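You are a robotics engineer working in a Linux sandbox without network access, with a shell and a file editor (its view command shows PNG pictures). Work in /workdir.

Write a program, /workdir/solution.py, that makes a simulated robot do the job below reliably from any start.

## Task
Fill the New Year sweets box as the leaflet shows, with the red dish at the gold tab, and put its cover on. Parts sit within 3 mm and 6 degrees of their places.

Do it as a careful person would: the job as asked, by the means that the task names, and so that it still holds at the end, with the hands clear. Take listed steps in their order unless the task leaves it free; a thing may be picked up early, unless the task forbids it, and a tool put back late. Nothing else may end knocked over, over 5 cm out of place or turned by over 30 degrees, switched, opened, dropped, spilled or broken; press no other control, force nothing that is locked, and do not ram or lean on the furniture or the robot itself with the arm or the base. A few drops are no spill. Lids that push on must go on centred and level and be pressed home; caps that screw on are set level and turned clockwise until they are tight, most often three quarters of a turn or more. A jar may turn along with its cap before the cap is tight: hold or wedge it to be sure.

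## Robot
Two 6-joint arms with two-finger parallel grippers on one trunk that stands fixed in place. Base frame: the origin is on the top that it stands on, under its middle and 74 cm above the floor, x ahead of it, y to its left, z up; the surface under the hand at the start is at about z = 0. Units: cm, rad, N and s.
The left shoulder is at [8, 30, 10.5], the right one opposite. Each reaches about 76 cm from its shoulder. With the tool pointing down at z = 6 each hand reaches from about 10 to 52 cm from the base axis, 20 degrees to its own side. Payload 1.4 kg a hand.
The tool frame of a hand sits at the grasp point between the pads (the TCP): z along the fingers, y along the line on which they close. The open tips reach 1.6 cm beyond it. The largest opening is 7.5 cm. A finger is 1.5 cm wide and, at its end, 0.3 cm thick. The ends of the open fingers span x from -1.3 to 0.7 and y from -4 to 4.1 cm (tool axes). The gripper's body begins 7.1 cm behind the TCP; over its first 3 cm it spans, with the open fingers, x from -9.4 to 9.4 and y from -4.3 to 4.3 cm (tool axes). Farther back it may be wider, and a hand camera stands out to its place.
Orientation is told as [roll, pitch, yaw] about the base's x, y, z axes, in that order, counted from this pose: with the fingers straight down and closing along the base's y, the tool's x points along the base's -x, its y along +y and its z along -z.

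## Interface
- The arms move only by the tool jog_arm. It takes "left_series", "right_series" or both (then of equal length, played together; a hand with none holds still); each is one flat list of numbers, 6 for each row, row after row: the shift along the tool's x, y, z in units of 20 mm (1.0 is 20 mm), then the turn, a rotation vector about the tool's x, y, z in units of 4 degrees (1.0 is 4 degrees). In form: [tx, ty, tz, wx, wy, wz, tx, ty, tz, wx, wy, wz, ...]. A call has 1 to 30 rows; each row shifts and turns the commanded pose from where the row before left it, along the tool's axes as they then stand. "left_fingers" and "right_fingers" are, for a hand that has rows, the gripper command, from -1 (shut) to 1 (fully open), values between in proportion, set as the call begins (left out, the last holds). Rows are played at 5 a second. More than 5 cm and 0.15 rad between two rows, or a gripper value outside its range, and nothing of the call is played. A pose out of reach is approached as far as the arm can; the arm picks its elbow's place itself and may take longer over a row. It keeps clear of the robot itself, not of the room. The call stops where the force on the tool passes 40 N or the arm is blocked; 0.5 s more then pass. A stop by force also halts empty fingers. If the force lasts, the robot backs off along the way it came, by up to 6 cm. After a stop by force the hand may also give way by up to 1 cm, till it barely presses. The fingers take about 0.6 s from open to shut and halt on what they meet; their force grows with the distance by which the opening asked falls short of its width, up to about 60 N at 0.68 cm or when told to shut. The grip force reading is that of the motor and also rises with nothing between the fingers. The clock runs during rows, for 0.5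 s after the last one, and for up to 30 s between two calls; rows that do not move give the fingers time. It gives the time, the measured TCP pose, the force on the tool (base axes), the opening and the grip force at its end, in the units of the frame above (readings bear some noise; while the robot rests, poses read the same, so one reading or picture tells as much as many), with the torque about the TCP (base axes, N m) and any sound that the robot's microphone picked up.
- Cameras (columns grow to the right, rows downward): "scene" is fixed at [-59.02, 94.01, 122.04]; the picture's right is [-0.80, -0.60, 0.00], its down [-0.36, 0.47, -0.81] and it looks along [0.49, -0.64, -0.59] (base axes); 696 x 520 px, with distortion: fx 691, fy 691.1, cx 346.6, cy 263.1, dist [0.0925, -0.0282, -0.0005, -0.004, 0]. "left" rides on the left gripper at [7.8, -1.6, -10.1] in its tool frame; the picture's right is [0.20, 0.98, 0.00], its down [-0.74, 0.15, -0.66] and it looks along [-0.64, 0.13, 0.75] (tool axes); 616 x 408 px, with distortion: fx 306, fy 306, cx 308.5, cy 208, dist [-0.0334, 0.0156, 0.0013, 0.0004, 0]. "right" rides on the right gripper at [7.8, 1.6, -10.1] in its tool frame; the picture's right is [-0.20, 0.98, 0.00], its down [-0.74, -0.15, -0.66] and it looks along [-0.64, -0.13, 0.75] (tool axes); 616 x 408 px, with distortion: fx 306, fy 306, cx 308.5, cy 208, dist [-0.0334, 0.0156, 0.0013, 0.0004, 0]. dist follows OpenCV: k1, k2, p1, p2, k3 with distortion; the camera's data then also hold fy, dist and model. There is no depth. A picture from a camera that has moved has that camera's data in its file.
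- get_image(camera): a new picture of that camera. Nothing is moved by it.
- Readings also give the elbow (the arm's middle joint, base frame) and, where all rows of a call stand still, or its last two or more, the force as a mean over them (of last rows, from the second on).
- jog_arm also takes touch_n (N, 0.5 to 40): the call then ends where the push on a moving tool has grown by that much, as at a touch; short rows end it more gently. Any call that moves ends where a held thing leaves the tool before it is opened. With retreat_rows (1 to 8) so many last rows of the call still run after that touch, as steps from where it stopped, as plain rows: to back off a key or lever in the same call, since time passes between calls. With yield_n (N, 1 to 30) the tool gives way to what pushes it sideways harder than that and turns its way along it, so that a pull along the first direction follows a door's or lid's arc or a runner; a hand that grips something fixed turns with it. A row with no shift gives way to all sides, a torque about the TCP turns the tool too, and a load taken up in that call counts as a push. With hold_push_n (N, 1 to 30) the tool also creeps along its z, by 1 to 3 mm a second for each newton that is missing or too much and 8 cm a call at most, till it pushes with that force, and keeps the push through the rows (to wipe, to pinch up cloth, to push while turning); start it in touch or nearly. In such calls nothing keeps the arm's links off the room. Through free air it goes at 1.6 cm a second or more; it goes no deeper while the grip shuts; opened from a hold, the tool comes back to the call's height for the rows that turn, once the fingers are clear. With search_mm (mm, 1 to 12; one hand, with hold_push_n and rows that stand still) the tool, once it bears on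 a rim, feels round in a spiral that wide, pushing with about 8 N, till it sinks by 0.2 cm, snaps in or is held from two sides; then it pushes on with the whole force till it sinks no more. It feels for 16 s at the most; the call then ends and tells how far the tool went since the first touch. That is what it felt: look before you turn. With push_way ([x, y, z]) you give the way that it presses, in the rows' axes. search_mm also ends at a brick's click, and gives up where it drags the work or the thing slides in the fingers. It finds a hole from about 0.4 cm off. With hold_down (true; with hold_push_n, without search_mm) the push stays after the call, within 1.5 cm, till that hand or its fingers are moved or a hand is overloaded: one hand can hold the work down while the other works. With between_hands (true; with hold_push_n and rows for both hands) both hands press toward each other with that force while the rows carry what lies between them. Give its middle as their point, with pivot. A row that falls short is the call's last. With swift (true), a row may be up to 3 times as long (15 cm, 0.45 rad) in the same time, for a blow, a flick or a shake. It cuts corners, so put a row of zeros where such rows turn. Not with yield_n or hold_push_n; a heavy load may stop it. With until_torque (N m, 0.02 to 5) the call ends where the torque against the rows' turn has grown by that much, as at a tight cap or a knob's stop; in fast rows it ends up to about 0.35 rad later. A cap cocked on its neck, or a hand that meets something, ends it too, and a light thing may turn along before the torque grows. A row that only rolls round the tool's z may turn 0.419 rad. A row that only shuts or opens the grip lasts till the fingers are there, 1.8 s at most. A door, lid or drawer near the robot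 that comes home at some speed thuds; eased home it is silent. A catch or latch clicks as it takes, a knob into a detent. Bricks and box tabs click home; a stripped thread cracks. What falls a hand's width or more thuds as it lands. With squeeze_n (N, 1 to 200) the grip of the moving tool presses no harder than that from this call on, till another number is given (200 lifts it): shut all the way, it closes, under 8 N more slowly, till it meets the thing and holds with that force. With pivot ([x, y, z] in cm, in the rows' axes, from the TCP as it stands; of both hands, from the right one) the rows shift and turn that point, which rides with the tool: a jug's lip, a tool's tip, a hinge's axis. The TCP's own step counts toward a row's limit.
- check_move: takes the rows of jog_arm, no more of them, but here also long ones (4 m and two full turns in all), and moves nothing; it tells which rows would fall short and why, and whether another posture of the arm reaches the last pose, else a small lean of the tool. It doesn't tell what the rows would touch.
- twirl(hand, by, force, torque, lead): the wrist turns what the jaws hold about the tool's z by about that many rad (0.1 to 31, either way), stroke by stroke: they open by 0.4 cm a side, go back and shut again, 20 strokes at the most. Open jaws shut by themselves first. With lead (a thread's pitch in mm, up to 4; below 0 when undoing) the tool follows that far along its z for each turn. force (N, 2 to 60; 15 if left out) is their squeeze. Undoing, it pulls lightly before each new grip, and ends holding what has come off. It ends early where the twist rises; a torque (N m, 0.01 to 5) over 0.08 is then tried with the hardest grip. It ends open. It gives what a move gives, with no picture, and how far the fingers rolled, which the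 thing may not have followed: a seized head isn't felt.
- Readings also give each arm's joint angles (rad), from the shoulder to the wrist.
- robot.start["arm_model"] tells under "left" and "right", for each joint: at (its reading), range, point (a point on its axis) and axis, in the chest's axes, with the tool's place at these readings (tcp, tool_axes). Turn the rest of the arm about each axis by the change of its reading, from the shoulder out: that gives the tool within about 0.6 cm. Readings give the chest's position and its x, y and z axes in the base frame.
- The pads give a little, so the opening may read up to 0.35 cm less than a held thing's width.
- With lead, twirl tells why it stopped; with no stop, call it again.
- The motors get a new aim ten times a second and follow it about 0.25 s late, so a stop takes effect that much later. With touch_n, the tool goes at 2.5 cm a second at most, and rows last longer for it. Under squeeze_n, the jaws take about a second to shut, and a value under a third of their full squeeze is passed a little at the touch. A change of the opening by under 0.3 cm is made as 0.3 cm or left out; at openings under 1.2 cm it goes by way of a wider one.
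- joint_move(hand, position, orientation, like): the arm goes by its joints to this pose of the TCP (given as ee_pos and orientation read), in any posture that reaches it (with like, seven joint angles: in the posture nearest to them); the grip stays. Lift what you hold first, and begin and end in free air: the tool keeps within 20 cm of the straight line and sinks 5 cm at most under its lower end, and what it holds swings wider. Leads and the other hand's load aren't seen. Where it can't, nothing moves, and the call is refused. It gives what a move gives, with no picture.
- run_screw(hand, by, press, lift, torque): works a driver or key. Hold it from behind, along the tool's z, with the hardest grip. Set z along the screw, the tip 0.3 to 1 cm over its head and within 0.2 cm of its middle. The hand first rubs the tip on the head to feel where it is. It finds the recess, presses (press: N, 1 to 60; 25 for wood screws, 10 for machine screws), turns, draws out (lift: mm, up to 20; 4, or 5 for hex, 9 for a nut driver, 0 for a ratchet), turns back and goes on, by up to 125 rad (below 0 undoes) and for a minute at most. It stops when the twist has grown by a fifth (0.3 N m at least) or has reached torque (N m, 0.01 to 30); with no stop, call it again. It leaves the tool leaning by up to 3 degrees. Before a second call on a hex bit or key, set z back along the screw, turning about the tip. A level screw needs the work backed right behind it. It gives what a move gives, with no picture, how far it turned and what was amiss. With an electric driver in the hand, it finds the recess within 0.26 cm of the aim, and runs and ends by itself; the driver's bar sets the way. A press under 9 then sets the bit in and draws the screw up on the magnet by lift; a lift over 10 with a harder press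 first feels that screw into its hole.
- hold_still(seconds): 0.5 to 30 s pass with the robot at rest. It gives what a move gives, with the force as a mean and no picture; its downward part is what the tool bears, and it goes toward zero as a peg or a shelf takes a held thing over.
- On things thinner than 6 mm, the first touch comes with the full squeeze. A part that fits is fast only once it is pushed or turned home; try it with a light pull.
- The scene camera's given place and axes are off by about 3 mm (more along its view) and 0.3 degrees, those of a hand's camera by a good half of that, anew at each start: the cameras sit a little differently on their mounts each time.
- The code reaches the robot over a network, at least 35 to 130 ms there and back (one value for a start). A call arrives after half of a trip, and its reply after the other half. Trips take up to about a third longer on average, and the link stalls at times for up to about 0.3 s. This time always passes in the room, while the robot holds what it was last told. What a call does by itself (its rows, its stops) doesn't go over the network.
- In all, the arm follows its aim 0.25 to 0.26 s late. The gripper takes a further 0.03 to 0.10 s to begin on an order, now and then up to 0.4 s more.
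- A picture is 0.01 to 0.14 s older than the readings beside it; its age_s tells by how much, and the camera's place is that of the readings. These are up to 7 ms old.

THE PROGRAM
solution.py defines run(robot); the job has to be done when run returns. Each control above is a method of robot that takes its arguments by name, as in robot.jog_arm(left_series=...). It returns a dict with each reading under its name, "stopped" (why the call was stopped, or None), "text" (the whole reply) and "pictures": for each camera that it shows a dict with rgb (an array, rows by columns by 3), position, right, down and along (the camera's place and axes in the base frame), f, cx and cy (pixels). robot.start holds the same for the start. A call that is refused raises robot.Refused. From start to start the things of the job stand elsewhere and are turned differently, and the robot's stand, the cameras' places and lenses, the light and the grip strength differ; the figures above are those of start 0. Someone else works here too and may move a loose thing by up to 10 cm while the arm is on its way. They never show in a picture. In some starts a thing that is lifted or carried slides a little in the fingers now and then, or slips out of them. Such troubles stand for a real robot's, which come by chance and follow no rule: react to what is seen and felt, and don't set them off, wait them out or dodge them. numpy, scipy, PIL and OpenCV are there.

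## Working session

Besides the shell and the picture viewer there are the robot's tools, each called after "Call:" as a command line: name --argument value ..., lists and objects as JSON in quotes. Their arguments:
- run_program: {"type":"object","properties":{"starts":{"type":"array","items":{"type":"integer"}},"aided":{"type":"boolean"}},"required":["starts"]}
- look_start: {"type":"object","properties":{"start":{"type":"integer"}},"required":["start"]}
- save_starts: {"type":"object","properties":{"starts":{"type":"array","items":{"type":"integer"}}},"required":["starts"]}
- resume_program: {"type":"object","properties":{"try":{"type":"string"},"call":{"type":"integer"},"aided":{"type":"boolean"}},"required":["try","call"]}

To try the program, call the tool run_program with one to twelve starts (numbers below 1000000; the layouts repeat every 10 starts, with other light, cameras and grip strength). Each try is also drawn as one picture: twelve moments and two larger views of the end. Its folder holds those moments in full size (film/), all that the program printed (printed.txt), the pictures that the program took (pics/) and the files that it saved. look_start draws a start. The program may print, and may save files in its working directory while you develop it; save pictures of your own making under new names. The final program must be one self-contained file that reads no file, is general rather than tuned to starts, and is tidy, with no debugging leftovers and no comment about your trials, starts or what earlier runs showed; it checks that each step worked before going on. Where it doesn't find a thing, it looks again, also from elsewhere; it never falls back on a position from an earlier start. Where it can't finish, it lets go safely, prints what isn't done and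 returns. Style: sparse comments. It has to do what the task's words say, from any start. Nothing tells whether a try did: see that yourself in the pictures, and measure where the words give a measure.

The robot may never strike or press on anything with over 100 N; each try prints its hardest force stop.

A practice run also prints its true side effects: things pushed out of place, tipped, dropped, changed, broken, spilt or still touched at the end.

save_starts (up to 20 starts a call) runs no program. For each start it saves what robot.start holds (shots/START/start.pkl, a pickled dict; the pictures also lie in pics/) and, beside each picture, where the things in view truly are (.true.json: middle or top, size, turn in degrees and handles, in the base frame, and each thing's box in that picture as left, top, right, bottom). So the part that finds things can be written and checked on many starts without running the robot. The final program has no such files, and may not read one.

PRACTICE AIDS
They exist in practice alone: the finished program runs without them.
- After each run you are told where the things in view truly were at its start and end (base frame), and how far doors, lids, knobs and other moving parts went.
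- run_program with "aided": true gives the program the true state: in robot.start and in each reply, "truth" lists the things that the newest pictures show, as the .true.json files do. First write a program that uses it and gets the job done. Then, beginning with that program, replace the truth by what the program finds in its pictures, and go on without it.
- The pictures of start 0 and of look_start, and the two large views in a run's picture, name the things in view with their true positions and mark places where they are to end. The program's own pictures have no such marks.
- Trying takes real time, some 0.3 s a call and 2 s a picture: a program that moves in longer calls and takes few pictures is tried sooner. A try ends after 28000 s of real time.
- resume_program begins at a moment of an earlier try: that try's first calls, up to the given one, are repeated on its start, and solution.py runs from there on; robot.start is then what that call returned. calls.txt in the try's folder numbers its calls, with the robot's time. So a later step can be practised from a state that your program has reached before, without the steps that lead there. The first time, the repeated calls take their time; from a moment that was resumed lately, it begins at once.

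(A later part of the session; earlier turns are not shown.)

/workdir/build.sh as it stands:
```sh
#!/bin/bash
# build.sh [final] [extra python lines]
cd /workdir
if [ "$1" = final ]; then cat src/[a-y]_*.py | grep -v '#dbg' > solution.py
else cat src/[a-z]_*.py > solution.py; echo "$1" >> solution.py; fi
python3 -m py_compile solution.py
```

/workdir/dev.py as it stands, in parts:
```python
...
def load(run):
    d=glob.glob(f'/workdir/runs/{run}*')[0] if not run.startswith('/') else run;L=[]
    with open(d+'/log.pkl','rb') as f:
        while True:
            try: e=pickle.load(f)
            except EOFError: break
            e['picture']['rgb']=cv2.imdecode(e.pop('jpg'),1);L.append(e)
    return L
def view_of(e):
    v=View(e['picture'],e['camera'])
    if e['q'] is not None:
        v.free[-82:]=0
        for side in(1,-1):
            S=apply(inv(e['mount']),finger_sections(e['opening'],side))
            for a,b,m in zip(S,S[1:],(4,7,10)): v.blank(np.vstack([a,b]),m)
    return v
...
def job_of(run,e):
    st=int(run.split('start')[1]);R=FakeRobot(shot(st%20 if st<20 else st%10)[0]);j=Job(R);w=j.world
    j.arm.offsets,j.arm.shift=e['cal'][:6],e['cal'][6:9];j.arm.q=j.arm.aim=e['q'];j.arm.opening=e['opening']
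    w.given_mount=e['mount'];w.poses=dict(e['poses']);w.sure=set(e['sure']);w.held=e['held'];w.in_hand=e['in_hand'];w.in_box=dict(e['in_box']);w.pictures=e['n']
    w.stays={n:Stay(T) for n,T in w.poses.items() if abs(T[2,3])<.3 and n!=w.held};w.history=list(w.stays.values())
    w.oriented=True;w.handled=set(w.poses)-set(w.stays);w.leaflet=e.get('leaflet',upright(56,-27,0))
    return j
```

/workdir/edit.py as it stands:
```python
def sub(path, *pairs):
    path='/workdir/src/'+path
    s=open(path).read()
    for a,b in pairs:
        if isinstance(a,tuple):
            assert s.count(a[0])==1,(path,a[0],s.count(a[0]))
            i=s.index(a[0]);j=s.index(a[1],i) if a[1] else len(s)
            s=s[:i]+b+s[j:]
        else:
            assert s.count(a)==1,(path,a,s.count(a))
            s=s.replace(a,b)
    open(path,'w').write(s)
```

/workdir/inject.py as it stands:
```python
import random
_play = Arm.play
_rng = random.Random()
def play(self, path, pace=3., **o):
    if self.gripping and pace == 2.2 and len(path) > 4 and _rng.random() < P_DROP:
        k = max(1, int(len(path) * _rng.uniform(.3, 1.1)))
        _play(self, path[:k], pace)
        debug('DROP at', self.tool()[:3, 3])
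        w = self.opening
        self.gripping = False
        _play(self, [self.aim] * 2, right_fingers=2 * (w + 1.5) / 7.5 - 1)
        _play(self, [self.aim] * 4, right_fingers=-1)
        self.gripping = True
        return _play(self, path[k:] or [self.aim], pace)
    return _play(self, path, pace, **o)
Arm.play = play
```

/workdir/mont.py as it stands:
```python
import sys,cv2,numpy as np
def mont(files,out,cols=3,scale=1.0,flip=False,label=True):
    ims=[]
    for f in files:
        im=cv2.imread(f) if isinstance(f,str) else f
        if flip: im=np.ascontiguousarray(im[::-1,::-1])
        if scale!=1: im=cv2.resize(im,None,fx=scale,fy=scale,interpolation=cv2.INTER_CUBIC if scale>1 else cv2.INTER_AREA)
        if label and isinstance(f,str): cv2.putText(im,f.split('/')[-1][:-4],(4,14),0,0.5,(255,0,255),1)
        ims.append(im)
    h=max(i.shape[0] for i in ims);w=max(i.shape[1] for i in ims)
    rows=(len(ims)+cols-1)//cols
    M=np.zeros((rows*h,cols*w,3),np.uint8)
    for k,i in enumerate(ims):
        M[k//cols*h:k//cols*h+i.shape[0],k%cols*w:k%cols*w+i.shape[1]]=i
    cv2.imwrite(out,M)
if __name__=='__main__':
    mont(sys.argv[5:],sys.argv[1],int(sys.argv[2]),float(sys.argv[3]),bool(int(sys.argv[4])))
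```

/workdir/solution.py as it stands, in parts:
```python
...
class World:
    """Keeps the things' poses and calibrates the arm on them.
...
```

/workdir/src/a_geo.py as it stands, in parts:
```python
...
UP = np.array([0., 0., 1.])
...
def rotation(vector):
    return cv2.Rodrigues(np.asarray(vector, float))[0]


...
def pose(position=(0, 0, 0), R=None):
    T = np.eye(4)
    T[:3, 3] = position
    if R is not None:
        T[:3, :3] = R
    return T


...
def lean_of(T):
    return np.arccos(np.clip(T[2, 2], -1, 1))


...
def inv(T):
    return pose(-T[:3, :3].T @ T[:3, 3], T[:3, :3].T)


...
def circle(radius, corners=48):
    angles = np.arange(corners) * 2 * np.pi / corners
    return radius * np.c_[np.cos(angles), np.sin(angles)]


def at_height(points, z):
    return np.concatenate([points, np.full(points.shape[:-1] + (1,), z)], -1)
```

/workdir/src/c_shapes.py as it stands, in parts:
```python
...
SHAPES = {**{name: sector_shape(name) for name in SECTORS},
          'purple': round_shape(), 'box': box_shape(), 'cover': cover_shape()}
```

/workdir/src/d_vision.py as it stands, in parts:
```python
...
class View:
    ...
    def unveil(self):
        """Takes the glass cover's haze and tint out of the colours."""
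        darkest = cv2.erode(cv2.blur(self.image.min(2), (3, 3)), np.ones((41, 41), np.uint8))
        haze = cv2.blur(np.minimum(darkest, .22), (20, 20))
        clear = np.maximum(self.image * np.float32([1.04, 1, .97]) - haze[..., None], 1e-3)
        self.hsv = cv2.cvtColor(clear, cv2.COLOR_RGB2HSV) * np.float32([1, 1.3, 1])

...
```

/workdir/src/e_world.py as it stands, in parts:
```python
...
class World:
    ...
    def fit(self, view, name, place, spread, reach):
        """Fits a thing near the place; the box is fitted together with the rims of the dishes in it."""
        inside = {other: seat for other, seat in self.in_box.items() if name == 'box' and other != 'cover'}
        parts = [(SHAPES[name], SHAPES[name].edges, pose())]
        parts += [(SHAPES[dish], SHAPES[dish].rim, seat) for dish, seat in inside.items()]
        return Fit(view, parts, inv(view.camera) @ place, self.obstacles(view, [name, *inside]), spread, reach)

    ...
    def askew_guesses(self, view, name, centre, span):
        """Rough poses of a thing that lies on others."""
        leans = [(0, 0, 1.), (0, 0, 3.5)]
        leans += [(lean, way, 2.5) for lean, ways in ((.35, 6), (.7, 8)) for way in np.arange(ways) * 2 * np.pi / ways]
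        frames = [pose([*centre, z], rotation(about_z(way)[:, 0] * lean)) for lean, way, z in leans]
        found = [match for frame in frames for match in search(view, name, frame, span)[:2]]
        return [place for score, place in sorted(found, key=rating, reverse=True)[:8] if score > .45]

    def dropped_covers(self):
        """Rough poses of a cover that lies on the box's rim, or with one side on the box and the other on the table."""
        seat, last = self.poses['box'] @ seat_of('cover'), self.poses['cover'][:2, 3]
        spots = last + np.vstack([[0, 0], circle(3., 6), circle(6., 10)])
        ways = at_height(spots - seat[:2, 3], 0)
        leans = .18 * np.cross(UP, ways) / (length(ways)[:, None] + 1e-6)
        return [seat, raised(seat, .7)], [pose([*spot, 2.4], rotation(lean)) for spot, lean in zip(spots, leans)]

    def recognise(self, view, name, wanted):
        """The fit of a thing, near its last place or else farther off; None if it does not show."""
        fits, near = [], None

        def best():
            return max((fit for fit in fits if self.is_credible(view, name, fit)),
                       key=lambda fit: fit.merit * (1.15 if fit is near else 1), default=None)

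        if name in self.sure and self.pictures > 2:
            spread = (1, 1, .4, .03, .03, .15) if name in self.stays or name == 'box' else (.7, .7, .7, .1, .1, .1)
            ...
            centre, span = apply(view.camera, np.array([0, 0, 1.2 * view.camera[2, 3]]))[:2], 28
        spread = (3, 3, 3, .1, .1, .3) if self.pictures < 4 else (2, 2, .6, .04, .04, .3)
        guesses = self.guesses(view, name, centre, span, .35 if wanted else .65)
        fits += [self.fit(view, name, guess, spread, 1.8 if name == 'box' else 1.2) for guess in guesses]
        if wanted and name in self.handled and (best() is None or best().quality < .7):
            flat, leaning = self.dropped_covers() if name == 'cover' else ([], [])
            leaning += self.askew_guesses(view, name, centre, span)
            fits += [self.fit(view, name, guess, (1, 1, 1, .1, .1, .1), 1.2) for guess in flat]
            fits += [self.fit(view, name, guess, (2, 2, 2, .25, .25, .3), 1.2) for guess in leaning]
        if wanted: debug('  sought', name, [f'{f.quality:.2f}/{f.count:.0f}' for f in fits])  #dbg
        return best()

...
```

```bash
cd /workdir && cat > t26.py <<'E'
from dev import *
def debug(*a): pass
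import random
def hop(w,v,name,fits,rounds=3):
    n=0
    for _ in range(rounds):
        best=max(fits,key=lambda f:f.merit)
        if best.quality>.7 or best.quality<.25: break
        P=v.camera@best.pose
        top=pose([0,0,SHAPES[name].height])
        moves=[pose([*s,0]) for s in circle(HS,6)]+[top@pose(R=rotation([*s,0]))@inv(top) for s in circle(HT,6)]+[pose([0,0,z]) for z in (-HZ,HZ)]
        new=[w.fit(v,name,P@m,(1,1,1,.1,.1,.1),HR) for m in moves];n+=len(new)
        fits=fits+new
        if max(f.merit for f in new)<1.05*best.merit: break
    return max(fits,key=lambda f:f.merit),n
cases=[('037_start20011',i) for i in (78,79,80,81,82,84,85,113,114,115,116,117,119,129,143,144,145,146,147,149,150,178)]
Ls={};store=[]
for run,i in cases:
    if run not in Ls: Ls[run]=load(run)
    e=Ls[run][i];j=job_of('start1',e);w=j.world;v=view_of(e);v.unveil();w.handled|={'cover'}
    centre=w.poses['cover'][:2,3]
    flat,leaning=w.dropped_covers();leaning+=w.askew_guesses(v,'cover',centre,13)
    fits=[w.fit(v,'cover',g,(1,1,1,.1,.1,.1),1.2) for g in flat]+[w.fit(v,'cover',g,(2,2,2,.25,.25,.3),1.2) for g in leaning]
    out=[f'{max(fits,key=lambda f:f.merit).quality:.2f}']
    for HS,HT,HZ,HR in ((.8,.08,.8,.7),(1.2,.12,1.,1.2),(.5,.05,.5,.5),(1.5,.1,1.5,.7)):
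        t=time.process_time();f,n=hop(w,v,'cover',fits);T=v.camera@f.pose
        out.append(f'{f.quality:.2f}/{f.count:3.0f} n{n:2d} {time.process_time()-t:.1f}s z{T[2,3]:.1f} l{np.degrees(lean_of(T)):4.1f}')
    print(i,*out,sep=' | ',flush=True)
E
python3 t26.py
```

```text
78 | 0.42 | 0.55/ 73 n42 0.9s z2.9 l10.5 | 0.75/101 n28 0.8s z3.0 l13.1 | 0.53/ 71 n28 0.5s z2.9 l10.4 | 0.91/123 n42 0.9s z2.8 l12.7
79 | 0.45 | 0.57/ 69 n42 0.9s z3.2 l 9.1 | 0.91/107 n42 1.0s z2.7 l12.9 | 0.59/ 71 n42 0.7s z3.1 l 8.9 | 0.90/104 n28 0.5s z2.7 l12.9
80 | 0.40 | 0.49/ 62 n42 0.9s z3.5 l10.1 | 0.85/ 99 n28 0.7s z3.0 l12.9 | 0.51/ 65 n28 0.5s z3.6 l10.0 | 0.48/ 57 n28 0.6s z3.2 l11.5
81 | 0.36 | 0.45/ 65 n42 0.9s z3.0 l10.6 | 0.90/143 n28 0.7s z2.8 l13.0 | 0.48/ 66 n42 0.7s z3.1 l10.1 | 0.88/139 n28 0.6s z2.8 l13.0
82 | 0.33 | 0.73/ 52 n42 0.7s z3.0 l11.6 | 0.72/ 52 n28 0.6s z2.9 l10.9 | 0.37/ 27 n28 0.4s z1.4 l16.5 | 0.67/ 46 n42 0.7s z2.4 l11.4
84 | 0.32 | 0.92/133 n28 0.5s z2.9 l12.5 | 0.92/133 n14 0.4s z2.9 l12.5 | 0.93/131 n28 0.5s z2.8 l12.7 | 0.92/131 n14 0.3s z2.8 l12.6
85 | 0.49 | 0.96/150 n14 0.3s z2.9 l12.6 | 0.90/141 n14 0.4s z2.9 l12.6 | 0.95/147 n14 0.3s z2.9 l12.6 | 0.94/146 n14 0.3s z2.9 l12.7
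113 | 0.43 | 0.52/ 70 n28 0.6s z3.1 l 8.8 | 0.73/ 98 n28 0.7s z3.1 l13.2 | 0.51/ 68 n28 0.5s z3.1 l 9.2 | 0.89/121 n28 0.6s z2.8 l12.8
114 | 0.44 | 0.52/ 69 n28 0.6s z3.2 l 8.9 | 0.64/ 75 n42 1.0s z2.7 l11.4 | 0.52/ 69 n28 0.5s z3.2 l 8.8 | 0.67/ 79 n42 0.8s z2.8 l12.3
115 | 0.36 | 0.50/ 52 n42 0.9s z3.4 l12.8 | 0.80/ 92 n28 0.7s z3.0 l12.8 | 0.37/ 51 n28 0.5s z3.6 l 6.7 | 0.36/ 48 n14 0.3s z3.7 l 6.8
116 | 0.40 | 0.69/111 n42 0.8s z2.9 l13.0 | 0.69/110 n42 1.1s z2.9 l13.0 | 0.48/ 66 n42 0.7s z3.0 l10.1 | 0.75/118 n28 0.5s z2.9 l12.9
117 | 0.26 | 0.30/ 35 n28 0.5s z-3.6 l40.6 | 0.31/ 40 n42 0.9s z-3.7 l48.2 | 0.30/ 38 n42 0.5s z-3.9 l45.1 | 0.30/ 34 n42 0.7s z-3.0 l45.7
119 | 0.50 | 0.85/124 n42 0.9s z2.9 l12.8 | 0.81/115 n28 0.7s z3.0 l12.7 | 0.58/ 81 n42 0.7s z3.6 l 8.8 | 0.81/117 n42 0.9s z3.0 l12.7
129 | 0.43 | 0.75/104 n28 0.6s z3.0 l13.2 | 0.85/116 n14 0.4s z3.0 l13.1 | 0.75/104 n42 0.7s z3.2 l13.6 | 0.78/107 n14 0.3s z3.0 l13.1
143 | 0.45 | 0.84/ 88 n42 0.8s z2.1 l 9.8 | 0.84/ 88 n28 0.7s z2.1 l 9.8 | 0.56/ 49 n42 0.6s z1.6 l11.9 | 0.84/ 88 n28 0.5s z2.1 l 9.8
144 | 0.32 | 0.86/ 84 n14 0.3s z2.1 l 9.7 | 0.86/ 84 n14 0.3s z2.1 l 9.6 | 0.39/ 39 n28 0.4s z3.0 l10.9 | 0.84/ 86 n28 0.5s z2.1 l 9.7
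145 | 0.42 | 0.43/ 35 n14 0.3s z1.6 l 3.1 | 0.72/ 85 n42 1.0s z2.1 l 9.7 | 0.44/ 35 n28 0.4s z1.5 l 2.5 | 0.42/ 34 n14 0.3s z1.5 l 2.4
146 | 0.40 | 0.88/ 89 n28 0.6s z2.2 l10.0 | 0.87/ 88 n14 0.3s z2.2 l10.0 | 0.88/ 89 n28 0.4s z2.2 l10.0 | 0.87/ 88 n14 0.3s z2.2 l10.0
147 | 0.44 | 0.66/ 71 n42 0.9s z2.2 l10.2 | 0.67/ 72 n42 1.2s z2.2 l10.2 | 0.66/ 71 n42 0.7s z2.2 l10.2 | 0.44/ 56 n14 0.3s z2.5 l10.1
149 | 0.37 | 0.39/ 38 n28 0.6s z2.4 l 3.9 | 0.84/ 85 n14 0.3s z2.1 l 9.8 | 0.41/ 40 n28 0.5s z2.5 l 5.0 | 0.84/ 85 n28 0.6s z2.1 l 9.9
150 | 0.41 | 0.86/ 90 n14 0.3s z2.1 l 9.8 | 0.86/ 91 n14 0.4s z2.1 l 9.8 | 0.56/ 57 n42 0.7s z1.3 l15.2 | 0.86/ 91 n14 0.3s z2.1 l 9.8
178 | 0.36 | 0.83/ 85 n28 0.6s z2.1 l 9.9 | 0.84/ 86 n14 0.4s z2.1 l 9.9 | 0.42/ 43 n42 0.7s z2.6 l 4.6 | 0.84/ 86 n28 0.6s z2.1 l 9.9
```

```bash
cd /workdir && python3 - <<'E'
from edit import sub
sub('e_world.py',
 ('''    def recognise(self, view, name, wanted):
''','''    def refits(self, view, name, fit):
        """Fits from poses around one that has caught on some of the thing's edges only."""
        top, fits = pose([0, 0, SHAPES[name].height]), []
        moves = [pose(shift) for shift in (*at_height(circle(1.2, 6), 0), UP, -UP)]
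        moves += [top @ pose(R=rotation(lean)) @ inv(top) for lean in at_height(circle(.12, 6), 0)]
        merit = 0
        while .25 < fit.quality < .7 and fit.merit > 1.05 * merit and len(fits) < 3 * len(moves):
            fits += [self.fit(view, name, view.camera @ fit.pose @ move, (1, 1, 1, .1, .1, .1), 1.2) for move in moves]
            merit, fit = fit.merit, max(fits, key=lambda other: other.merit)
        return fits

    def recognise(self, view, name, wanted):
'''),
 ('''for guess in leaning]
''','''for guess in leaning]
            fits += self.refits(view, name, max(fits, key=lambda fit: fit.merit)) if fits else []
'''))
E
cat > t27.py <<'E'
from dev import *
def debug(*a): pass
cases=[('037_start20011',i) for i in (78,79,80,81,82,84,85,113,114,115,116,117,119,129,143,144,145,146,147,149,150,178)]+[('036_start31133',i) for i in range(88,93)]+[('037_start20066',i) for i in (80,81,82,83,84,86,87,131,132,152,153,158)]
Ls={}
for run,i in cases:
    if run not in Ls: Ls[run]=load(run)
    e=Ls[run][i];j=job_of('start1',e);w=j.world;v=view_of(e);v.unveil();w.handled|={'cover'}
    t=time.process_time();f=w.recognise(v,'cover',True);t=time.process_time()-t
    if f: T=v.camera@f.pose;print(run[-5:],i,f'{t:.1f}s {f.quality:.2f}/{f.count:.0f}',T[:3,3],f'{np.degrees(lean_of(T)):.1f}')
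    else: print(run[-5:],i,f'{t:.1f}s none')
E
python3 t27.py
```

```text
  as seated cover 0.01/1 0.09/11
  sought cover ['0.09/11', '0.18/26', '0.13/11', '0.12/10', '0.07/7', '0.15/14', '0.09/12', '0.12/16', '0.12/15', '0.09/12', '0.17/21', '0.21/26', '0.26/37', '0.42/57', '0.05/7', '0.08/10', '0.25/20', '0.17/18', '0.12/16', '0.08/11', '0.04/5', '0.20/27', '0.27/43', '0.28/45', '0.19/25', '0.25/30', '0.23/32', '0.35/46', '0.17/19', '0.49/66', '0.54/73', '0.50/65', '0.40/52', '0.40/54', '0.40/53', '0.50/67', '0.31/42', '0.17/23', '0.40/54', '0.50/68', '0.29/39', '0.50/66', '0.44/59', '0.75/101', '0.50/65', '0.52/66', '0.46/61', '0.43/57', '0.50/67', '0.73/97', '0.48/65', '0.22/29', '0.49/66', '0.49/66', '0.34/45', '0.52/69', '0.48/65']
20011 78 1.6s 0.75/101 [ 31.66 -15.52   3.02] 13.1
  as seated cover 0.00/0 0.04/5
  sought cover ['0.04/5', '0.17/18', '0.06/5', '0.08/7', '0.08/6', '0.11/14', '0.14/14', '0.06/7', '0.06/7', '0.20/28', '0.06/8', '0.12/16', '0.09/11', '0.45/59', '0.21/30', '0.08/10', '0.15/18', '0.20/19', '0.17/16', '0.14/19', '0.13/17', '0.18/17', '0.13/15', '0.18/13', '0.21/24', '0.21/22', '0.21/18', '0.17/20', '0.11/9', '0.55/67', '0.51/65', '0.41/54', '0.39/51', '0.42/52', '0.46/55', '0.46/60', '0.46/60', '0.42/54', '0.26/34', '0.46/59', '0.47/62', '0.16/20', '0.48/62', '0.49/58', '0.66/78', '0.53/67', '0.45/58', '0.47/58', '0.44/53', '0.57/69', '0.46/56', '0.45/54', '0.30/36', '0.55/66', '0.57/69', '0.20/23', '0.39/46', '0.60/70', '0.64/74', '0.91/107', '0.56/70', '0.57/69', '0.55/67', '0.90/106', '0.65/77', '0.57/66', '0.43/49', '0.83/98', '0.90/106', '0.20/23', '0.66/77']
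20011 79 1.9s 0.91/107 [ 31.88 -15.11   2.74] 12.9
  as seated cover 0.00/0 0.10/12
  sought cover ['0.10/12', '0.22/23', '0.05/4', '0.09/8', '0.12/13', '0.16/21', '0.10/14', '0.16/18', '0.15/22', '0.07/10', '0.13/12', '0.14/19', '0.38/48', '0.40/53', '0.11/11', '0.19/16', '0.16/21', '0.15/20', '0.12/17', '0.12/16', '0.13/18', '0.23/28', '0.25/28', '0.22/24', '0.32/34', '0.23/23', '0.28/29', '0.23/21', '0.33/39', '0.45/57', '0.47/59', '0.50/54', '0.31/43', '0.35/46', '0.39/52', '0.38/51', '0.41/55', '0.42/54', '0.42/53', '0.28/36', '0.35/46', '0.17/23', '0.30/40', '0.85/99', '0.82/94', '0.52/49', '0.41/42', '0.39/51', '0.43/56', '0.41/49', '0.47/60', '0.42/52', '0.16/20', '0.48/61', '0.46/58', '0.19/24', '0.16/20']
20011 80 1.6s 0.85/99 [ 31.8  -15.42   2.98] 12.9
  as seated cover 0.09/8 0.05/6
  sought cover ['0.05/6', '0.18/27', '0.11/10', '0.11/9', '0.11/12', '0.06/8', '0.09/11', '0.13/13', '0.14/16', '0.21/24', '0.12/15', '0.17/22', '0.33/47', '0.36/47', '0.12/15', '0.16/23', '0.17/22', '0.22/28', '0.19/18', '0.25/22', '0.17/22', '0.22/34', '0.22/34', '0.29/45', '0.19/29', '0.25/35', '0.27/41', '0.23/25', '0.20/28', '0.41/59', '0.47/68', '0.28/39', '0.33/41', '0.38/46', '0.37/51', '0.44/58', '0.30/36', '0.36/46', '0.31/41', '0.08/11', '0.24/33', '0.22/28', '0.18/23', '0.51/75', '0.90/143', '0.38/53', '0.34/48', '0.37/50', '0.43/60', '0.47/71', '0.45/64', '0.51/73', '0.40/57', '0.17/25', '0.23/34', '0.45/66', '0.24/35']
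20011 81 1.6s 0.90/143 [ 31.83 -15.11   2.8 ] 13.0
  as seated cover 0.02/2 0.15/17
  sought cover ['0.15/17', '0.18/17', '0.22/21', '0.15/18', '0.17/21', '0.12/16', '0.13/14', '0.24/30', '0.13/12', '0.08/9', '0.11/14', '0.23/25', '0.33/24', '0.19/15', '0.16/23', '0.19/25', '0.15/21', '0.12/14', '0.05/7', '0.07/10', '0.25/29', '0.10/10', '0.62/39', '0.69/46', '0.29/22', '0.14/11', '0.18/17', '0.31/25', '0.33/24', '0.33/22', '0.37/24', '0.23/16', '0.15/10', '0.31/23', '0.28/21', '0.43/28', '0.71/44', '0.31/22', '0.42/24', '0.31/22', '0.35/28', '0.56/39', '0.72/52', '0.65/45', '0.43/29', '0.37/23', '0.30/22', '0.72/44', '0.60/41', '0.65/42']
20011 82 1.3s 0.72/52 [ 31.85 -15.35   2.87] 10.9
  sought cover ['0.21/28', '0.10/8', '0.08/7', '0.10/9', '0.13/17', '0.16/20', '0.14/14', '0.28/17', '0.22/15', '0.15/17', '0.11/17', '0.14/20', '0.08/11', '0.09/12', '0.15/10', '0.27/18', '0.21/11', '0.11/7', '0.10/12', '0.12/16', '0.19/25', '0.24/32', '0.21/28', '0.26/38', '0.29/35', '0.20/31', '0.11/8', '0.29/43', '0.12/19', '0.11/15', '0.13/20', '0.13/18', '0.20/29', '0.22/35', '0.27/40', '0.29/41', '0.28/37', '0.27/36', '0.28/42', '0.28/44', '0.28/44', '0.27/40']
20011 84 1.3s none
  sought cover ['0.18/27', '0.06/2', '0.03/1', '0.04/3', '0.14/16', '0.09/11', '0.08/9', '0.13/9', '0.22/15', '0.14/9', '0.07/9', '0.16/22', '0.44/62', '0.08/11', '0.09/12', '0.15/10', '0.24/10', '0.23/15', '0.25/16', '0.13/9', '0.19/29', '0.31/34', '0.25/38', '0.15/18', '0.22/34', '0.44/68', '0.23/30', '0.23/24', '0.69/105', '0.83/130', '0.86/134', '0.80/125', '0.83/130', '0.80/123', '0.79/122', '0.95/149', '0.84/131', '0.80/125', '0.80/126', '0.81/124', '0.81/125', '0.82/128']
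20011 85 1.4s 0.95/149 [ 31.86 -15.23   2.88] 12.7
  sought cover ['0.15/23', '0.17/14', '0.13/11', '0.08/8', '0.12/14', '0.12/14', '0.09/11', '0.13/16', '0.12/16', '0.09/12', '0.22/26', '0.22/31', '0.43/59', '0.11/13', '0.12/17', '0.21/17', '0.21/23', '0.10/14', '0.08/10', '0.05/7', '0.16/23', '0.22/32', '0.21/26', '0.21/25', '0.22/32', '0.34/33', '0.28/39', '0.34/45', '0.49/66', '0.49/66', '0.48/63', '0.43/56', '0.39/51', '0.39/51', '0.46/61', '0.38/51', '0.20/26', '0.49/66', '0.48/63', '0.24/32', '0.47/63', '0.43/58', '0.42/58', '0.73/97', '0.73/98', '0.49/64', '0.37/49', '0.37/50', '0.48/65', '0.50/68', '0.17/22', '0.51/68', '0.47/64', '0.24/33', '0.42/57', '0.51/68']
20011 113 1.8s 0.73/98 [ 31.59 -15.54   3.06] 13.2
  sought cover ['0.21/27', '0.07/6', '0.11/10', '0.09/8', '0.13/16', '0.08/6', '0.08/9', '0.09/10', '0.21/28', '0.08/10', '0.09/13', '0.12/15', '0.44/58', '0.19/27', '0.07/10', '0.15/19', '0.15/14', '0.16/14', '0.10/14', '0.15/20', '0.20/26', '0.13/16', '0.34/44', '0.16/19', '0.24/25', '0.31/40', '0.17/16', '0.16/13', '0.52/64', '0.51/65', '0.47/61', '0.39/52', '0.38/47', '0.46/56', '0.51/67', '0.43/56', '0.44/58', '0.26/34', '0.50/63', '0.46/60', '0.46/62', '0.45/57', '0.55/68', '0.53/68', '0.35/48', '0.31/42', '0.41/51', '0.44/54', '0.51/67', '0.49/65', '0.51/67', '0.31/42', '0.44/58', '0.26/35', '0.24/32', '0.51/67', '0.52/62', '0.64/75', '0.49/63', '0.51/68', '0.46/57', '0.45/54', '0.52/63', '0.52/65', '0.53/67', '0.31/38', '0.52/64', '0.52/64', '0.18/20', '0.54/68']
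20011 114 2.1s 0.64/75 [ 31.7  -15.4    2.66] 11.4
  sought cover ['0.24/25', '0.10/9', '0.09/8', '0.15/14', '0.13/17', '0.12/16', '0.18/20', '0.09/12', '0.08/10', '0.08/7', '0.11/15', '0.33/42', '0.36/48', '0.16/15', '0.11/9', '0.16/21', '0.17/22', '0.08/10', '0.08/9', '0.13/17', '0.28/28', '0.19/20', '0.17/18', '0.29/29', '0.22/23', '0.28/30', '0.21/23', '0.30/37', '0.42/56', '0.46/59', '0.31/34', '0.37/48', '0.33/45', '0.31/41', '0.25/32', '0.26/35', '0.35/47', '0.35/48', '0.17/22', '0.29/38', '0.12/16', '0.18/23', '0.66/75', '0.80/92', '0.50/47', '0.45/47', '0.33/45', '0.38/52', '0.31/38', '0.39/50', '0.43/54', '0.18/23', '0.16/20', '0.42/54', '0.23/29', '0.26/32']
20011 115 1.7s 0.80/92 [ 31.71 -15.43   3.05] 12.8
  sought cover ['0.19/29', '0.15/13', '0.12/10', '0.12/13', '0.07/8', '0.14/17', '0.14/13', '0.12/15', '0.23/24', '0.10/12', '0.19/25', '0.33/46', '0.40/52', '0.15/18', '0.14/20', '0.21/28', '0.19/24', '0.20/19', '0.18/16', '0.17/23', '0.23/35', '0.20/27', '0.22/25', '0.32/50', '0.18/27', '0.27/40', '0.22/32', '0.24/29', '0.36/51', '0.43/62', '0.35/48', '0.33/41', '0.42/52', '0.44/60', '0.46/62', '0.37/47', '0.38/50', '0.39/52', '0.13/18', '0.23/31', '0.27/35', '0.19/24', '0.45/65', '0.48/72', '0.38/53', '0.33/42', '0.41/51', '0.42/57', '0.42/58', '0.40/52', '0.44/57', '0.28/36', '0.19/26', '0.47/66', '0.24/31', '0.17/22', '0.66/105', '0.69/110', '0.45/66', '0.41/57', '0.47/62', '0.48/69', '0.54/83', '0.44/63', '0.50/73', '0.48/72', '0.23/34', '0.62/99', '0.20/30', '0.18/26']
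20011 116 2.2s 0.69/110 [ 31.8  -15.24   2.89] 13.0
  sought cover ['0.12/16', '0.16/14', '0.15/14', '0.08/11', '0.18/22', '0.10/13', '0.17/18', '0.16/22', '0.14/12', '0.12/14', '0.12/15', '0.19/21', '0.32/23', '0.20/21', '0.15/20', '0.22/31', '0.12/16', '0.14/17', '0.09/12', '0.11/16', '0.10/14', '0.12/13', '0.12/16', '0.28/31', '0.13/17', '0.11/14', '0.21/23', '0.26/16', '0.20/23', '0.19/20', '0.24/26', '0.25/27', '0.22/25', '0.25/29', '0.21/25', '0.23/24', '0.24/27', '0.25/28', '0.29/33', '0.26/30', '0.31/34', '0.29/32', '0.19/21', '0.22/22', '0.28/29', '0.27/30', '0.19/23', '0.26/30', '0.18/22', '0.21/23', '0.34/37', '0.24/26', '0.29/32', '0.31/34', '0.26/29', '0.23/24', '0.25/28', '0.26/28', '0.26/28', '0.26/28', '0.26/29', '0.24/28', '0.23/27', '0.17/18', '0.19/22', '0.33/36', '0.26/28', '0.29/32', '0.28/30', '0.32/34']
20011 117 1.8s none
  sought cover ['0.20/27', '0.06/5', '0.09/8', '0.04/4', '0.10/12', '0.16/20', '0.11/10', '0.27/17', '0.29/18', '0.15/17', '0.10/15', '0.09/13', '0.50/68', '0.10/13', '0.17/12', '0.24/17', '0.20/11', '0.12/7', '0.09/11', '0.08/11', '0.17/24', '0.21/27', '0.22/30', '0.28/34', '0.27/38', '0.18/22', '0.22/34', '0.25/38', '0.51/73', '0.57/80', '0.47/66', '0.45/61', '0.49/65', '0.48/65', '0.51/71', '0.51/68', '0.28/37', '0.50/68', '0.49/67', '0.15/21', '0.51/69', '0.50/67', '0.50/70', '0.81/115', '0.52/74', '0.47/67', '0.50/67', '0.48/67', '0.58/80', '0.48/66', '0.39/55', '0.57/79', '0.58/80', '0.20/28', '0.58/80', '0.57/80']
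20011 119 1.7s 0.81/115 [ 31.68 -15.31   3.  ] 12.7
  as seated cover 0.04/3 0.15/18
  sought cover ['0.15/18', '0.17/25', '0.10/8', '0.11/10', '0.06/6', '0.29/32', '0.43/58', '0.35/51', '0.09/9', '0.08/11', '0.11/14', '0.32/40', '0.38/56', '0.39/54', '0.38/50', '0.11/14', '0.19/15', '0.11/12', '0.11/15', '0.07/10', '0.14/18', '0.26/39', '0.08/10', '0.15/22', '0.26/36', '0.17/24', '0.32/25', '0.17/23', '0.17/18', '0.40/57', '0.85/116', '0.49/66', '0.41/53', '0.43/58', '0.39/54', '0.46/64', '0.42/57', '0.20/28', '0.41/55', '0.44/63', '0.12/14', '0.46/64', '0.42/56']
20011 129 1.2s 0.85/116 [ 30.46 -18.7    2.96] 13.1
  as seated cover 0.08/7 0.14/17
  sought cover ['0.14/17', '0.14/18', '0.30/25', '0.28/28', '0.33/35', '0.45/39', '0.17/21', '0.20/24', '0.13/13', '0.17/20', '0.21/25', '0.21/26', '0.08/12', '0.07/9', '0.06/8', '0.12/13', '0.19/13', '0.23/21', '0.07/10', '0.08/11', '0.10/13', '0.18/24', '0.14/14', '0.19/16', '0.25/21', '0.43/36', '0.52/53', '0.43/43', '0.66/67', '0.31/34', '0.30/29', '0.47/42', '0.47/40', '0.45/39', '0.49/43', '0.48/43', '0.37/37', '0.35/36', '0.45/39', '0.49/52', '0.42/44', '0.52/52', '0.84/87', '0.37/38', '0.34/36', '0.84/87', '0.84/87', '0.50/51', '0.84/87', '0.84/87', '0.84/88', '0.84/87', '0.84/87']
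20011 143 1.4s 0.84/88 [ 28.63 -21.88   2.09] 9.8
  as seated cover 0.08/7 0.19/23
  sought cover ['0.19/23', '0.18/18', '0.17/15', '0.30/27', '0.32/33', '0.15/19', '0.30/32', '0.29/33', '0.22/26', '0.17/21', '0.14/18', '0.10/13', '0.20/26', '0.09/12', '0.06/8', '0.07/10', '0.16/19', '0.19/18', '0.19/16', '0.14/19', '0.16/22', '0.14/17', '0.20/22', '0.21/18', '0.19/15', '0.14/12', '0.19/20', '0.12/14', '0.21/25', '0.31/32', '0.35/31', '0.86/84', '0.46/46', '0.32/32', '0.29/31', '0.37/38', '0.34/33', '0.29/30', '0.13/12', '0.29/29', '0.36/36', '0.17/17', '0.35/34']
20011 144 1.2s 0.86/84 [ 28.59 -21.68   2.07] 9.6
  as seated cover 0.18/15 0.16/20
  sought cover ['0.16/20', '0.29/29', '0.39/30', '0.40/31', '0.34/35', '0.25/31', '0.20/29', '0.27/30', '0.13/15', '0.25/27', '0.42/34', '0.07/9', '0.12/17', '0.11/13', '0.16/19', '0.18/16', '0.20/26', '0.10/13', '0.11/15', '0.10/13', '0.14/19', '0.16/17', '0.23/26', '0.26/27', '0.22/25', '0.23/24', '0.13/12', '0.27/26', '0.22/16', '0.34/29', '0.42/35', '0.42/35', '0.27/26', '0.25/26', '0.39/32', '0.44/36', '0.36/29', '0.43/35', '0.39/31', '0.15/15', '0.31/27', '0.38/32', '0.43/35', '0.33/31', '0.33/32', '0.45/39', '0.28/26', '0.27/28', '0.41/33', '0.43/35', '0.44/36', '0.41/35', '0.44/36', '0.13/14', '0.41/34', '0.42/34', '0.41/36', '0.46/49', '0.44/44', '0.72/85', '0.28/29', '0.31/30', '0.39/33', '0.44/38', '0.43/38', '0.44/38', '0.45/41', '0.31/34', '0.44/39', '0.43/37', '0.43/40']
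20011 145 1.8s 0.72/85 [ 28.59 -21.84   2.12] 9.7
  as seated cover 0.17/14 0.19/23
  sought cover ['0.19/23', '0.37/31', '0.37/33', '0.40/41', '0.16/18', '0.29/32', '0.38/34', '0.25/30', '0.20/20', '0.16/18', '0.14/18', '0.08/11', '0.09/12', '0.17/22', '0.14/20', '0.24/32', '0.23/29', '0.17/16', '0.25/18', '0.20/25', '0.35/37', '0.87/88', '0.51/54', '0.36/37', '0.41/43', '0.36/37', '0.41/42', '0.39/36', '0.42/43', '0.39/41', '0.36/38', '0.43/44', '0.41/38', '0.37/33']
20011 146 0.9s 0.87/88 [ 28.6  -21.68   2.15] 10.0
  as seated cover 0.09/8 0.20/25
  sought cover ['0.20/25', '0.32/30', '0.33/31', '0.44/56', '0.26/29', '0.17/19', '0.26/30', '0.20/27', '0.38/35', '0.39/43', '0.13/17', '0.18/19', '0.14/12', '0.23/24', '0.15/20', '0.16/22', '0.19/25', '0.16/18', '0.12/18', '0.14/19', '0.21/16', '0.25/25', '0.20/18', '0.35/43', '0.37/47', '0.48/61', '0.35/43', '0.40/46', '0.36/39', '0.43/55', '0.55/72', '0.41/52', '0.24/30', '0.23/30', '0.45/59', '0.43/56', '0.47/62', '0.33/39', '0.46/59', '0.31/42', '0.47/62', '0.37/45', '0.40/52', '0.41/52', '0.61/77', '0.55/73', '0.25/31', '0.34/44', '0.51/67', '0.36/42', '0.28/34', '0.25/30', '0.23/30', '0.29/31', '0.16/17', '0.18/23', '0.29/42', '0.57/65', '0.60/76', '0.67/72', '0.49/61', '0.49/61', '0.55/67', '0.57/63', '0.38/40']
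20011 147 1.8s 0.67/72 [ 28.57 -21.87   2.2 ] 10.2
  sought cover ['0.08/10', '0.20/16', '0.37/36', '0.37/36', '0.35/36', '0.21/27', '0.22/26', '0.16/18', '0.19/22', '0.15/18', '0.18/20', '0.10/15', '0.06/8', '0.08/10', '0.14/14', '0.22/16', '0.25/20', '0.10/12', '0.08/10', '0.10/14', '0.14/15', '0.13/16', '0.23/29', '0.22/24', '0.15/16', '0.13/15', '0.13/16', '0.20/28', '0.33/34', '0.39/40', '0.38/39', '0.35/35', '0.84/85', '0.33/30', '0.35/36', '0.33/28', '0.29/31', '0.26/27', '0.37/36', '0.39/38', '0.33/34', '0.34/34']
20011 149 1.2s 0.84/85 [ 28.53 -21.76   2.1 ] 9.8
  sought cover ['0.23/21', '0.23/21', '0.28/27', '0.35/35', '0.17/21', '0.41/44', '0.27/30', '0.28/34', '0.25/30', '0.14/19', '0.17/21', '0.19/22', '0.06/8', '0.07/10', '0.05/6', '0.18/20', '0.25/21', '0.20/15', '0.17/20', '0.13/18', '0.17/20', '0.19/24', '0.28/27', '0.27/35', '0.15/16', '0.19/17', '0.15/18', '0.20/20', '0.34/35', '0.57/56', '0.47/48', '0.42/44', '0.86/91', '0.32/33', '0.39/44', '0.46/46', '0.54/55', '0.37/42', '0.40/45', '0.31/36', '0.42/47', '0.40/45']
20011 150 1.2s 0.86/91 [ 28.58 -21.72   2.11] 9.8
  sought cover ['0.11/14', '0.27/23', '0.36/37', '0.35/37', '0.34/35', '0.22/27', '0.27/33', '0.13/14', '0.14/19', '0.18/23', '0.18/22', '0.07/10', '0.04/6', '0.05/6', '0.10/10', '0.23/16', '0.21/18', '0.06/8', '0.12/16', '0.10/13', '0.14/16', '0.25/31', '0.21/21', '0.10/11', '0.18/22', '0.12/14', '0.14/14', '0.18/24', '0.26/26', '0.36/36', '0.33/32', '0.35/38', '0.84/86', '0.33/31', '0.41/43', '0.42/42', '0.32/34', '0.34/36', '0.40/40', '0.39/39', '0.41/41', '0.40/41']
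20011 178 1.2s 0.84/86 [ 28.5  -21.78   2.1 ] 9.9
  as seated cover 0.15/14 0.17/23
  sought cover ['0.17/23', '0.10/13', '0.91/85', '0.91/84', '0.79/77', '0.35/38', '0.28/35', '0.24/30', '0.32/37', '0.29/36', '0.28/35', '0.33/40', '0.25/39', '0.24/32', '0.22/26', '0.20/22', '0.33/35', '0.21/25', '0.12/15', '0.19/24', '0.15/26', '0.21/31', '0.20/26', '0.12/6', '0.17/22', '0.23/29', '0.11/15', '0.29/36']
31133 88 0.9s 0.91/85 [ 29.63 -21.49   1.79] 4.4
  as seated cover 0.37/31 0.21/23
  sought cover ['0.21/23', '0.24/28', '0.78/69', '0.55/48', '0.22/26', '0.22/27', '0.24/19', '0.18/22', '0.21/28', '0.20/19', '0.17/20', '0.16/22', '0.23/30', '0.22/27', '0.12/17', '0.10/13', '0.11/14', '0.23/25', '0.26/20', '0.17/22', '0.16/21', '0.20/20', '0.22/22', '0.21/26', '0.25/23', '0.19/20', '0.23/24', '0.16/15', '0.22/25']
31133 89 0.9s 0.78/69 [ 29.54 -21.32   1.76] 4.6
  as seated cover 0.08/7 0.21/25
  sought cover ['0.21/25', '0.19/21', '0.90/77', '0.90/77', '0.42/44', '0.25/30', '0.23/28', '0.13/14', '0.20/26', '0.09/11', '0.27/27', '0.10/15', '0.13/18', '0.12/15', '0.18/23', '0.14/12', '0.22/28', '0.11/15', '0.11/15', '0.11/14', '0.12/15', '0.12/15', '0.25/19', '0.29/30', '0.18/23', '0.24/29', '0.24/20', '0.19/14', '0.18/13']
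31133 90 0.9s 0.90/77 [ 29.54 -21.54   1.71] 3.8
  as seated cover 0.17/15 0.24/29
  sought cover ['0.24/29', '0.16/20', '0.82/74', '0.82/74', '0.60/56', '0.22/28', '0.24/26', '0.29/30', '0.27/34', '0.20/26', '0.17/20', '0.14/18', '0.08/11', '0.20/28', '0.16/19', '0.16/23', '0.15/20', '0.17/20', '0.14/18', '0.12/11', '0.26/23', '0.25/22', '0.16/17', '0.16/17', '0.16/17', '0.22/28']
31133 91 0.8s 0.82/74 [ 29.49 -21.31   1.74] 4.7
  as seated cover 0.16/17 0.20/29
  sought cover ['0.20/29', '0.42/43', '0.83/89', '0.83/89', '0.84/90', '0.32/35', '0.26/29', '0.15/19', '0.16/23', '0.20/23', '0.38/42', '0.14/19', '0.16/18', '0.13/14', '0.16/17', '0.19/23', '0.17/26', '0.10/15', '0.15/19', '0.08/11', '0.12/16', '0.21/18', '0.27/31', '0.26/29', '0.24/21', '0.29/37']
31133 92 0.8s 0.84/90 [ 29.55 -21.52   1.73] 4.0
  as seated cover 0.00/0 0.06/7
  sought cover ['0.06/7', '0.07/10', '0.11/10', '0.12/11', '0.06/6', '0.01/1', '0.10/12', '0.08/10', '0.15/16', '0.15/20', '0.14/17', '0.11/14', '0.14/20', '0.08/11', '0.08/11', '0.13/13', '0.16/16', '0.21/21', '0.12/16', '0.05/7', '0.07/11', '0.16/16', '0.43/54', '0.12/11', '0.16/16', '0.07/9', '0.11/16', '0.12/9', '0.15/24', '0.34/47', '0.46/62', '0.42/51', '0.30/35', '0.35/42', '0.37/47', '0.36/44', '0.38/47', '0.39/47', '0.40/51', '0.17/21', '0.41/54', '0.42/53', '0.15/18', '0.42/57', '0.51/68', '0.52/68', '0.39/49', '0.41/52', '0.44/59', '0.54/71', '0.37/50', '0.14/16', '0.45/61', '0.46/61', '0.46/60', '0.44/60', '0.11/15', '0.46/62', '0.54/67', '0.54/71', '0.45/56', '0.41/52', '0.44/61', '0.42/51', '0.46/63', '0.24/30', '0.41/54', '0.51/65', '0.52/69', '0.42/55', '0.15/20']
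20066 80 2.1s 0.54/71 [33.11 -4.43  2.57] 8.5
  as seated cover 0.05/4 0.02/2
  sought cover ['0.02/2', '0.19/20', '0.11/10', '0.11/9', '0.12/10', '0.10/13', '0.05/4', '0.07/8', '0.14/15', '0.19/20', '0.16/20', '0.09/12', '0.10/13', '0.07/9', '0.05/7', '0.04/6', '0.10/12', '0.13/13', '0.13/10', '0.11/15', '0.12/17', '0.20/21', '0.21/23', '0.24/23', '0.15/14', '0.19/22', '0.25/20', '0.18/21', '0.23/24']
20066 81 0.9s none
  as seated cover 0.04/3 0.05/6
  sought cover ['0.05/6', '0.07/6', '0.17/15', '0.10/10', '0.17/21', '0.14/17', '0.22/23', '0.13/16', '0.12/17', '0.09/8', '0.15/21', '0.15/21', '0.09/11', '0.16/15', '0.12/11', '0.19/23', '0.07/9', '0.05/7', '0.04/5', '0.10/13', '0.10/15']
20066 82 0.7s none
  as seated cover 0.02/2 0.09/11
  sought cover ['0.09/11', '0.10/8', '0.17/15', '0.12/12', '0.08/11', '0.13/15', '0.11/11', '0.22/30', '0.21/28', '0.22/26', '0.15/20', '0.10/15', '0.11/14', '0.15/18', '0.11/15', '0.12/16', '0.21/26', '0.16/16', '0.18/16', '0.27/24', '0.09/14', '0.19/19', '0.11/14', '0.18/16', '0.17/24', '0.12/15', '0.18/16', '0.19/19', '0.26/27', '0.21/20', '0.23/20', '0.18/13', '0.28/26', '0.28/25', '0.21/20', '0.27/24', '0.27/25', '0.24/20', '0.22/18', '0.24/24', '0.16/13', '0.18/18', '0.19/24', '0.14/15', '0.23/20', '0.27/21', '0.28/26', '0.26/25', '0.19/18', '0.24/21', '0.25/22', '0.22/18', '0.16/10', '0.21/22']
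20066 83 1.6s none
  as seated cover 0.02/2 0.10/12
  sought cover ['0.10/12', '0.06/5', '0.10/8', '0.07/8', '0.11/14', '0.11/13', '0.21/23', '0.20/25', '0.19/19', '0.09/9', '0.10/13', '0.13/17', '0.09/13', '0.16/16', '0.17/24', '0.19/28', '0.17/24', '0.11/15', '0.07/9', '0.09/12']
20066 84 0.7s none
  sought cover ['0.00/0', '0.00/0', '0.00/0', '0.00/0', '0.00/0', '0.00/0', '0.00/0', '0.00/0', '0.00/0', '0.00/0', '0.00/0', '0.00/0', '0.00/0', '0.00/0', '0.00/0', '0.00/0', '0.00/0', '0.00/0', '0.00/0']
20066 86 0.3s none
  sought cover ['0.00/0', '0.00/0', '0.00/0', '0.00/0', '0.00/0', '0.00/0', '0.00/0', '0.00/0', '0.00/0', '0.00/0', '0.00/0', '0.00/0', '0.00/0', '0.00/0', '0.00/0', '0.07/1', '0.22/4', '0.00/0', '0.00/0']
20066 87 0.3s none
  as seated cover 0.02/2 0.09/11
  sought cover ['0.09/11', '0.06/8', '0.09/8', '0.14/12', '0.04/4', '0.06/6', '0.12/14', '0.12/15', '0.17/18', '0.11/15', '0.13/16', '0.09/12', '0.14/20', '0.08/11', '0.07/10', '0.09/12', '0.18/15', '0.15/14', '0.13/17', '0.06/8', '0.05/8', '0.15/18', '0.18/19', '0.11/17', '0.13/12', '0.12/17', '0.12/14', '0.16/16', '0.10/8']
20066 131 0.9s none
  as seated cover 0.01/1 0.06/7
  sought cover ['0.06/7', '0.17/18', '0.12/10', '0.11/9', '0.18/16', '0.15/18', '0.08/8', '0.09/10', '0.10/11', '0.25/28', '0.05/7', '0.06/8', '0.07/9', '0.13/16', '0.06/8', '0.07/9', '0.11/14', '0.17/17', '0.10/9', '0.11/13', '0.10/14', '0.15/14', '0.20/21', '0.27/27', '0.24/21', '0.20/18', '0.20/21', '0.17/18', '0.19/16', '0.24/27', '0.12/13', '0.22/24', '0.09/9', '0.12/12', '0.22/23', '0.22/24', '0.29/33', '0.22/26', '0.27/30', '0.25/29', '0.27/27', '0.21/23', '0.22/23', '0.25/24', '0.15/16', '0.19/22', '0.14/15', '0.13/13', '0.22/20', '0.26/29', '0.20/23', '0.25/30', '0.26/30', '0.29/27', '0.22/22', '0.30/31', '0.27/30']
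20066 132 1.7s none
  as seated cover 0.02/2 0.07/8
  sought cover ['0.07/8', '0.22/33', '0.03/3', '0.06/5', '0.06/6', '0.04/5', '0.10/13', '0.08/10', '0.16/19', '0.14/18', '0.15/17', '0.14/16', '0.10/14', '0.07/9', '0.08/10', '0.07/9', '0.16/14', '0.18/16', '0.09/13', '0.05/7', '0.07/10', '0.18/25', '0.29/38', '0.18/26', '0.13/17', '0.18/20', '0.16/18', '0.14/17', '0.12/18', '0.34/48', '0.32/45', '0.12/16', '0.15/18', '0.24/33', '0.11/16', '0.31/41', '0.18/25', '0.28/37', '0.22/28', '0.37/49', '0.27/38', '0.24/34', '0.25/34', '0.62/82', '0.25/33', '0.52/68', '0.16/20', '0.51/68', '0.62/81', '0.17/21', '0.59/77', '0.27/32', '0.40/51', '0.89/117', '0.89/118', '0.38/52', '0.34/46']
20066 152 1.6s 0.89/118 [34.61 -7.57  2.87] 13.4
  as seated cover 0.02/2 0.06/7
  sought cover ['0.06/7', '0.17/18', '0.08/7', '0.12/10', '0.15/15', '0.11/14', '0.13/14', '0.08/9', '0.13/14', '0.16/20', '0.06/8', '0.09/13', '0.08/10', '0.13/16', '0.08/12', '0.05/6', '0.13/16', '0.17/16', '0.17/15', '0.11/14', '0.12/16', '0.19/20', '0.19/20', '0.14/17', '0.17/15', '0.18/17', '0.26/21', '0.30/27', '0.21/22', '0.15/14', '0.20/18', '0.20/19', '0.15/14', '0.23/18', '0.16/13', '0.17/14', '0.16/14', '0.22/20', '0.25/22', '0.19/17', '0.25/22', '0.29/26', '0.22/20']
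20066 153 1.3s none
  sought cover ['0.15/22', '0.20/5', '0.41/14', '0.29/14', '0.07/8', '0.10/10', '0.20/10', '0.16/9', '0.37/15', '0.11/6', '0.08/10', '0.09/12', '0.06/8', '0.08/4', '0.22/11', '0.17/8', '0.20/8', '0.11/4', '0.04/2', '0.10/10', '0.17/22', '0.18/26', '0.38/53', '0.18/25', '0.17/22', '0.37/53', '0.27/38', '0.25/41', '0.95/135', '0.97/138', '0.96/139', '0.95/137', '0.93/132', '0.52/75', '0.95/137', '0.94/134', '0.95/137', '0.95/136', '0.93/133', '0.37/53', '0.93/132', '0.95/136']
20066 158 1.3s 0.97/138 [34.46 -7.46  2.91] 13.2
```

```bash
cd /workdir && ./build.sh "P_DROP=.3
$(cat inject.py)" && tail -3 solution.py
```

```text
        return _play(self, path[k:] or [self.aim], pace)
    return _play(self, path, pace, **o)
Arm.play = play
```

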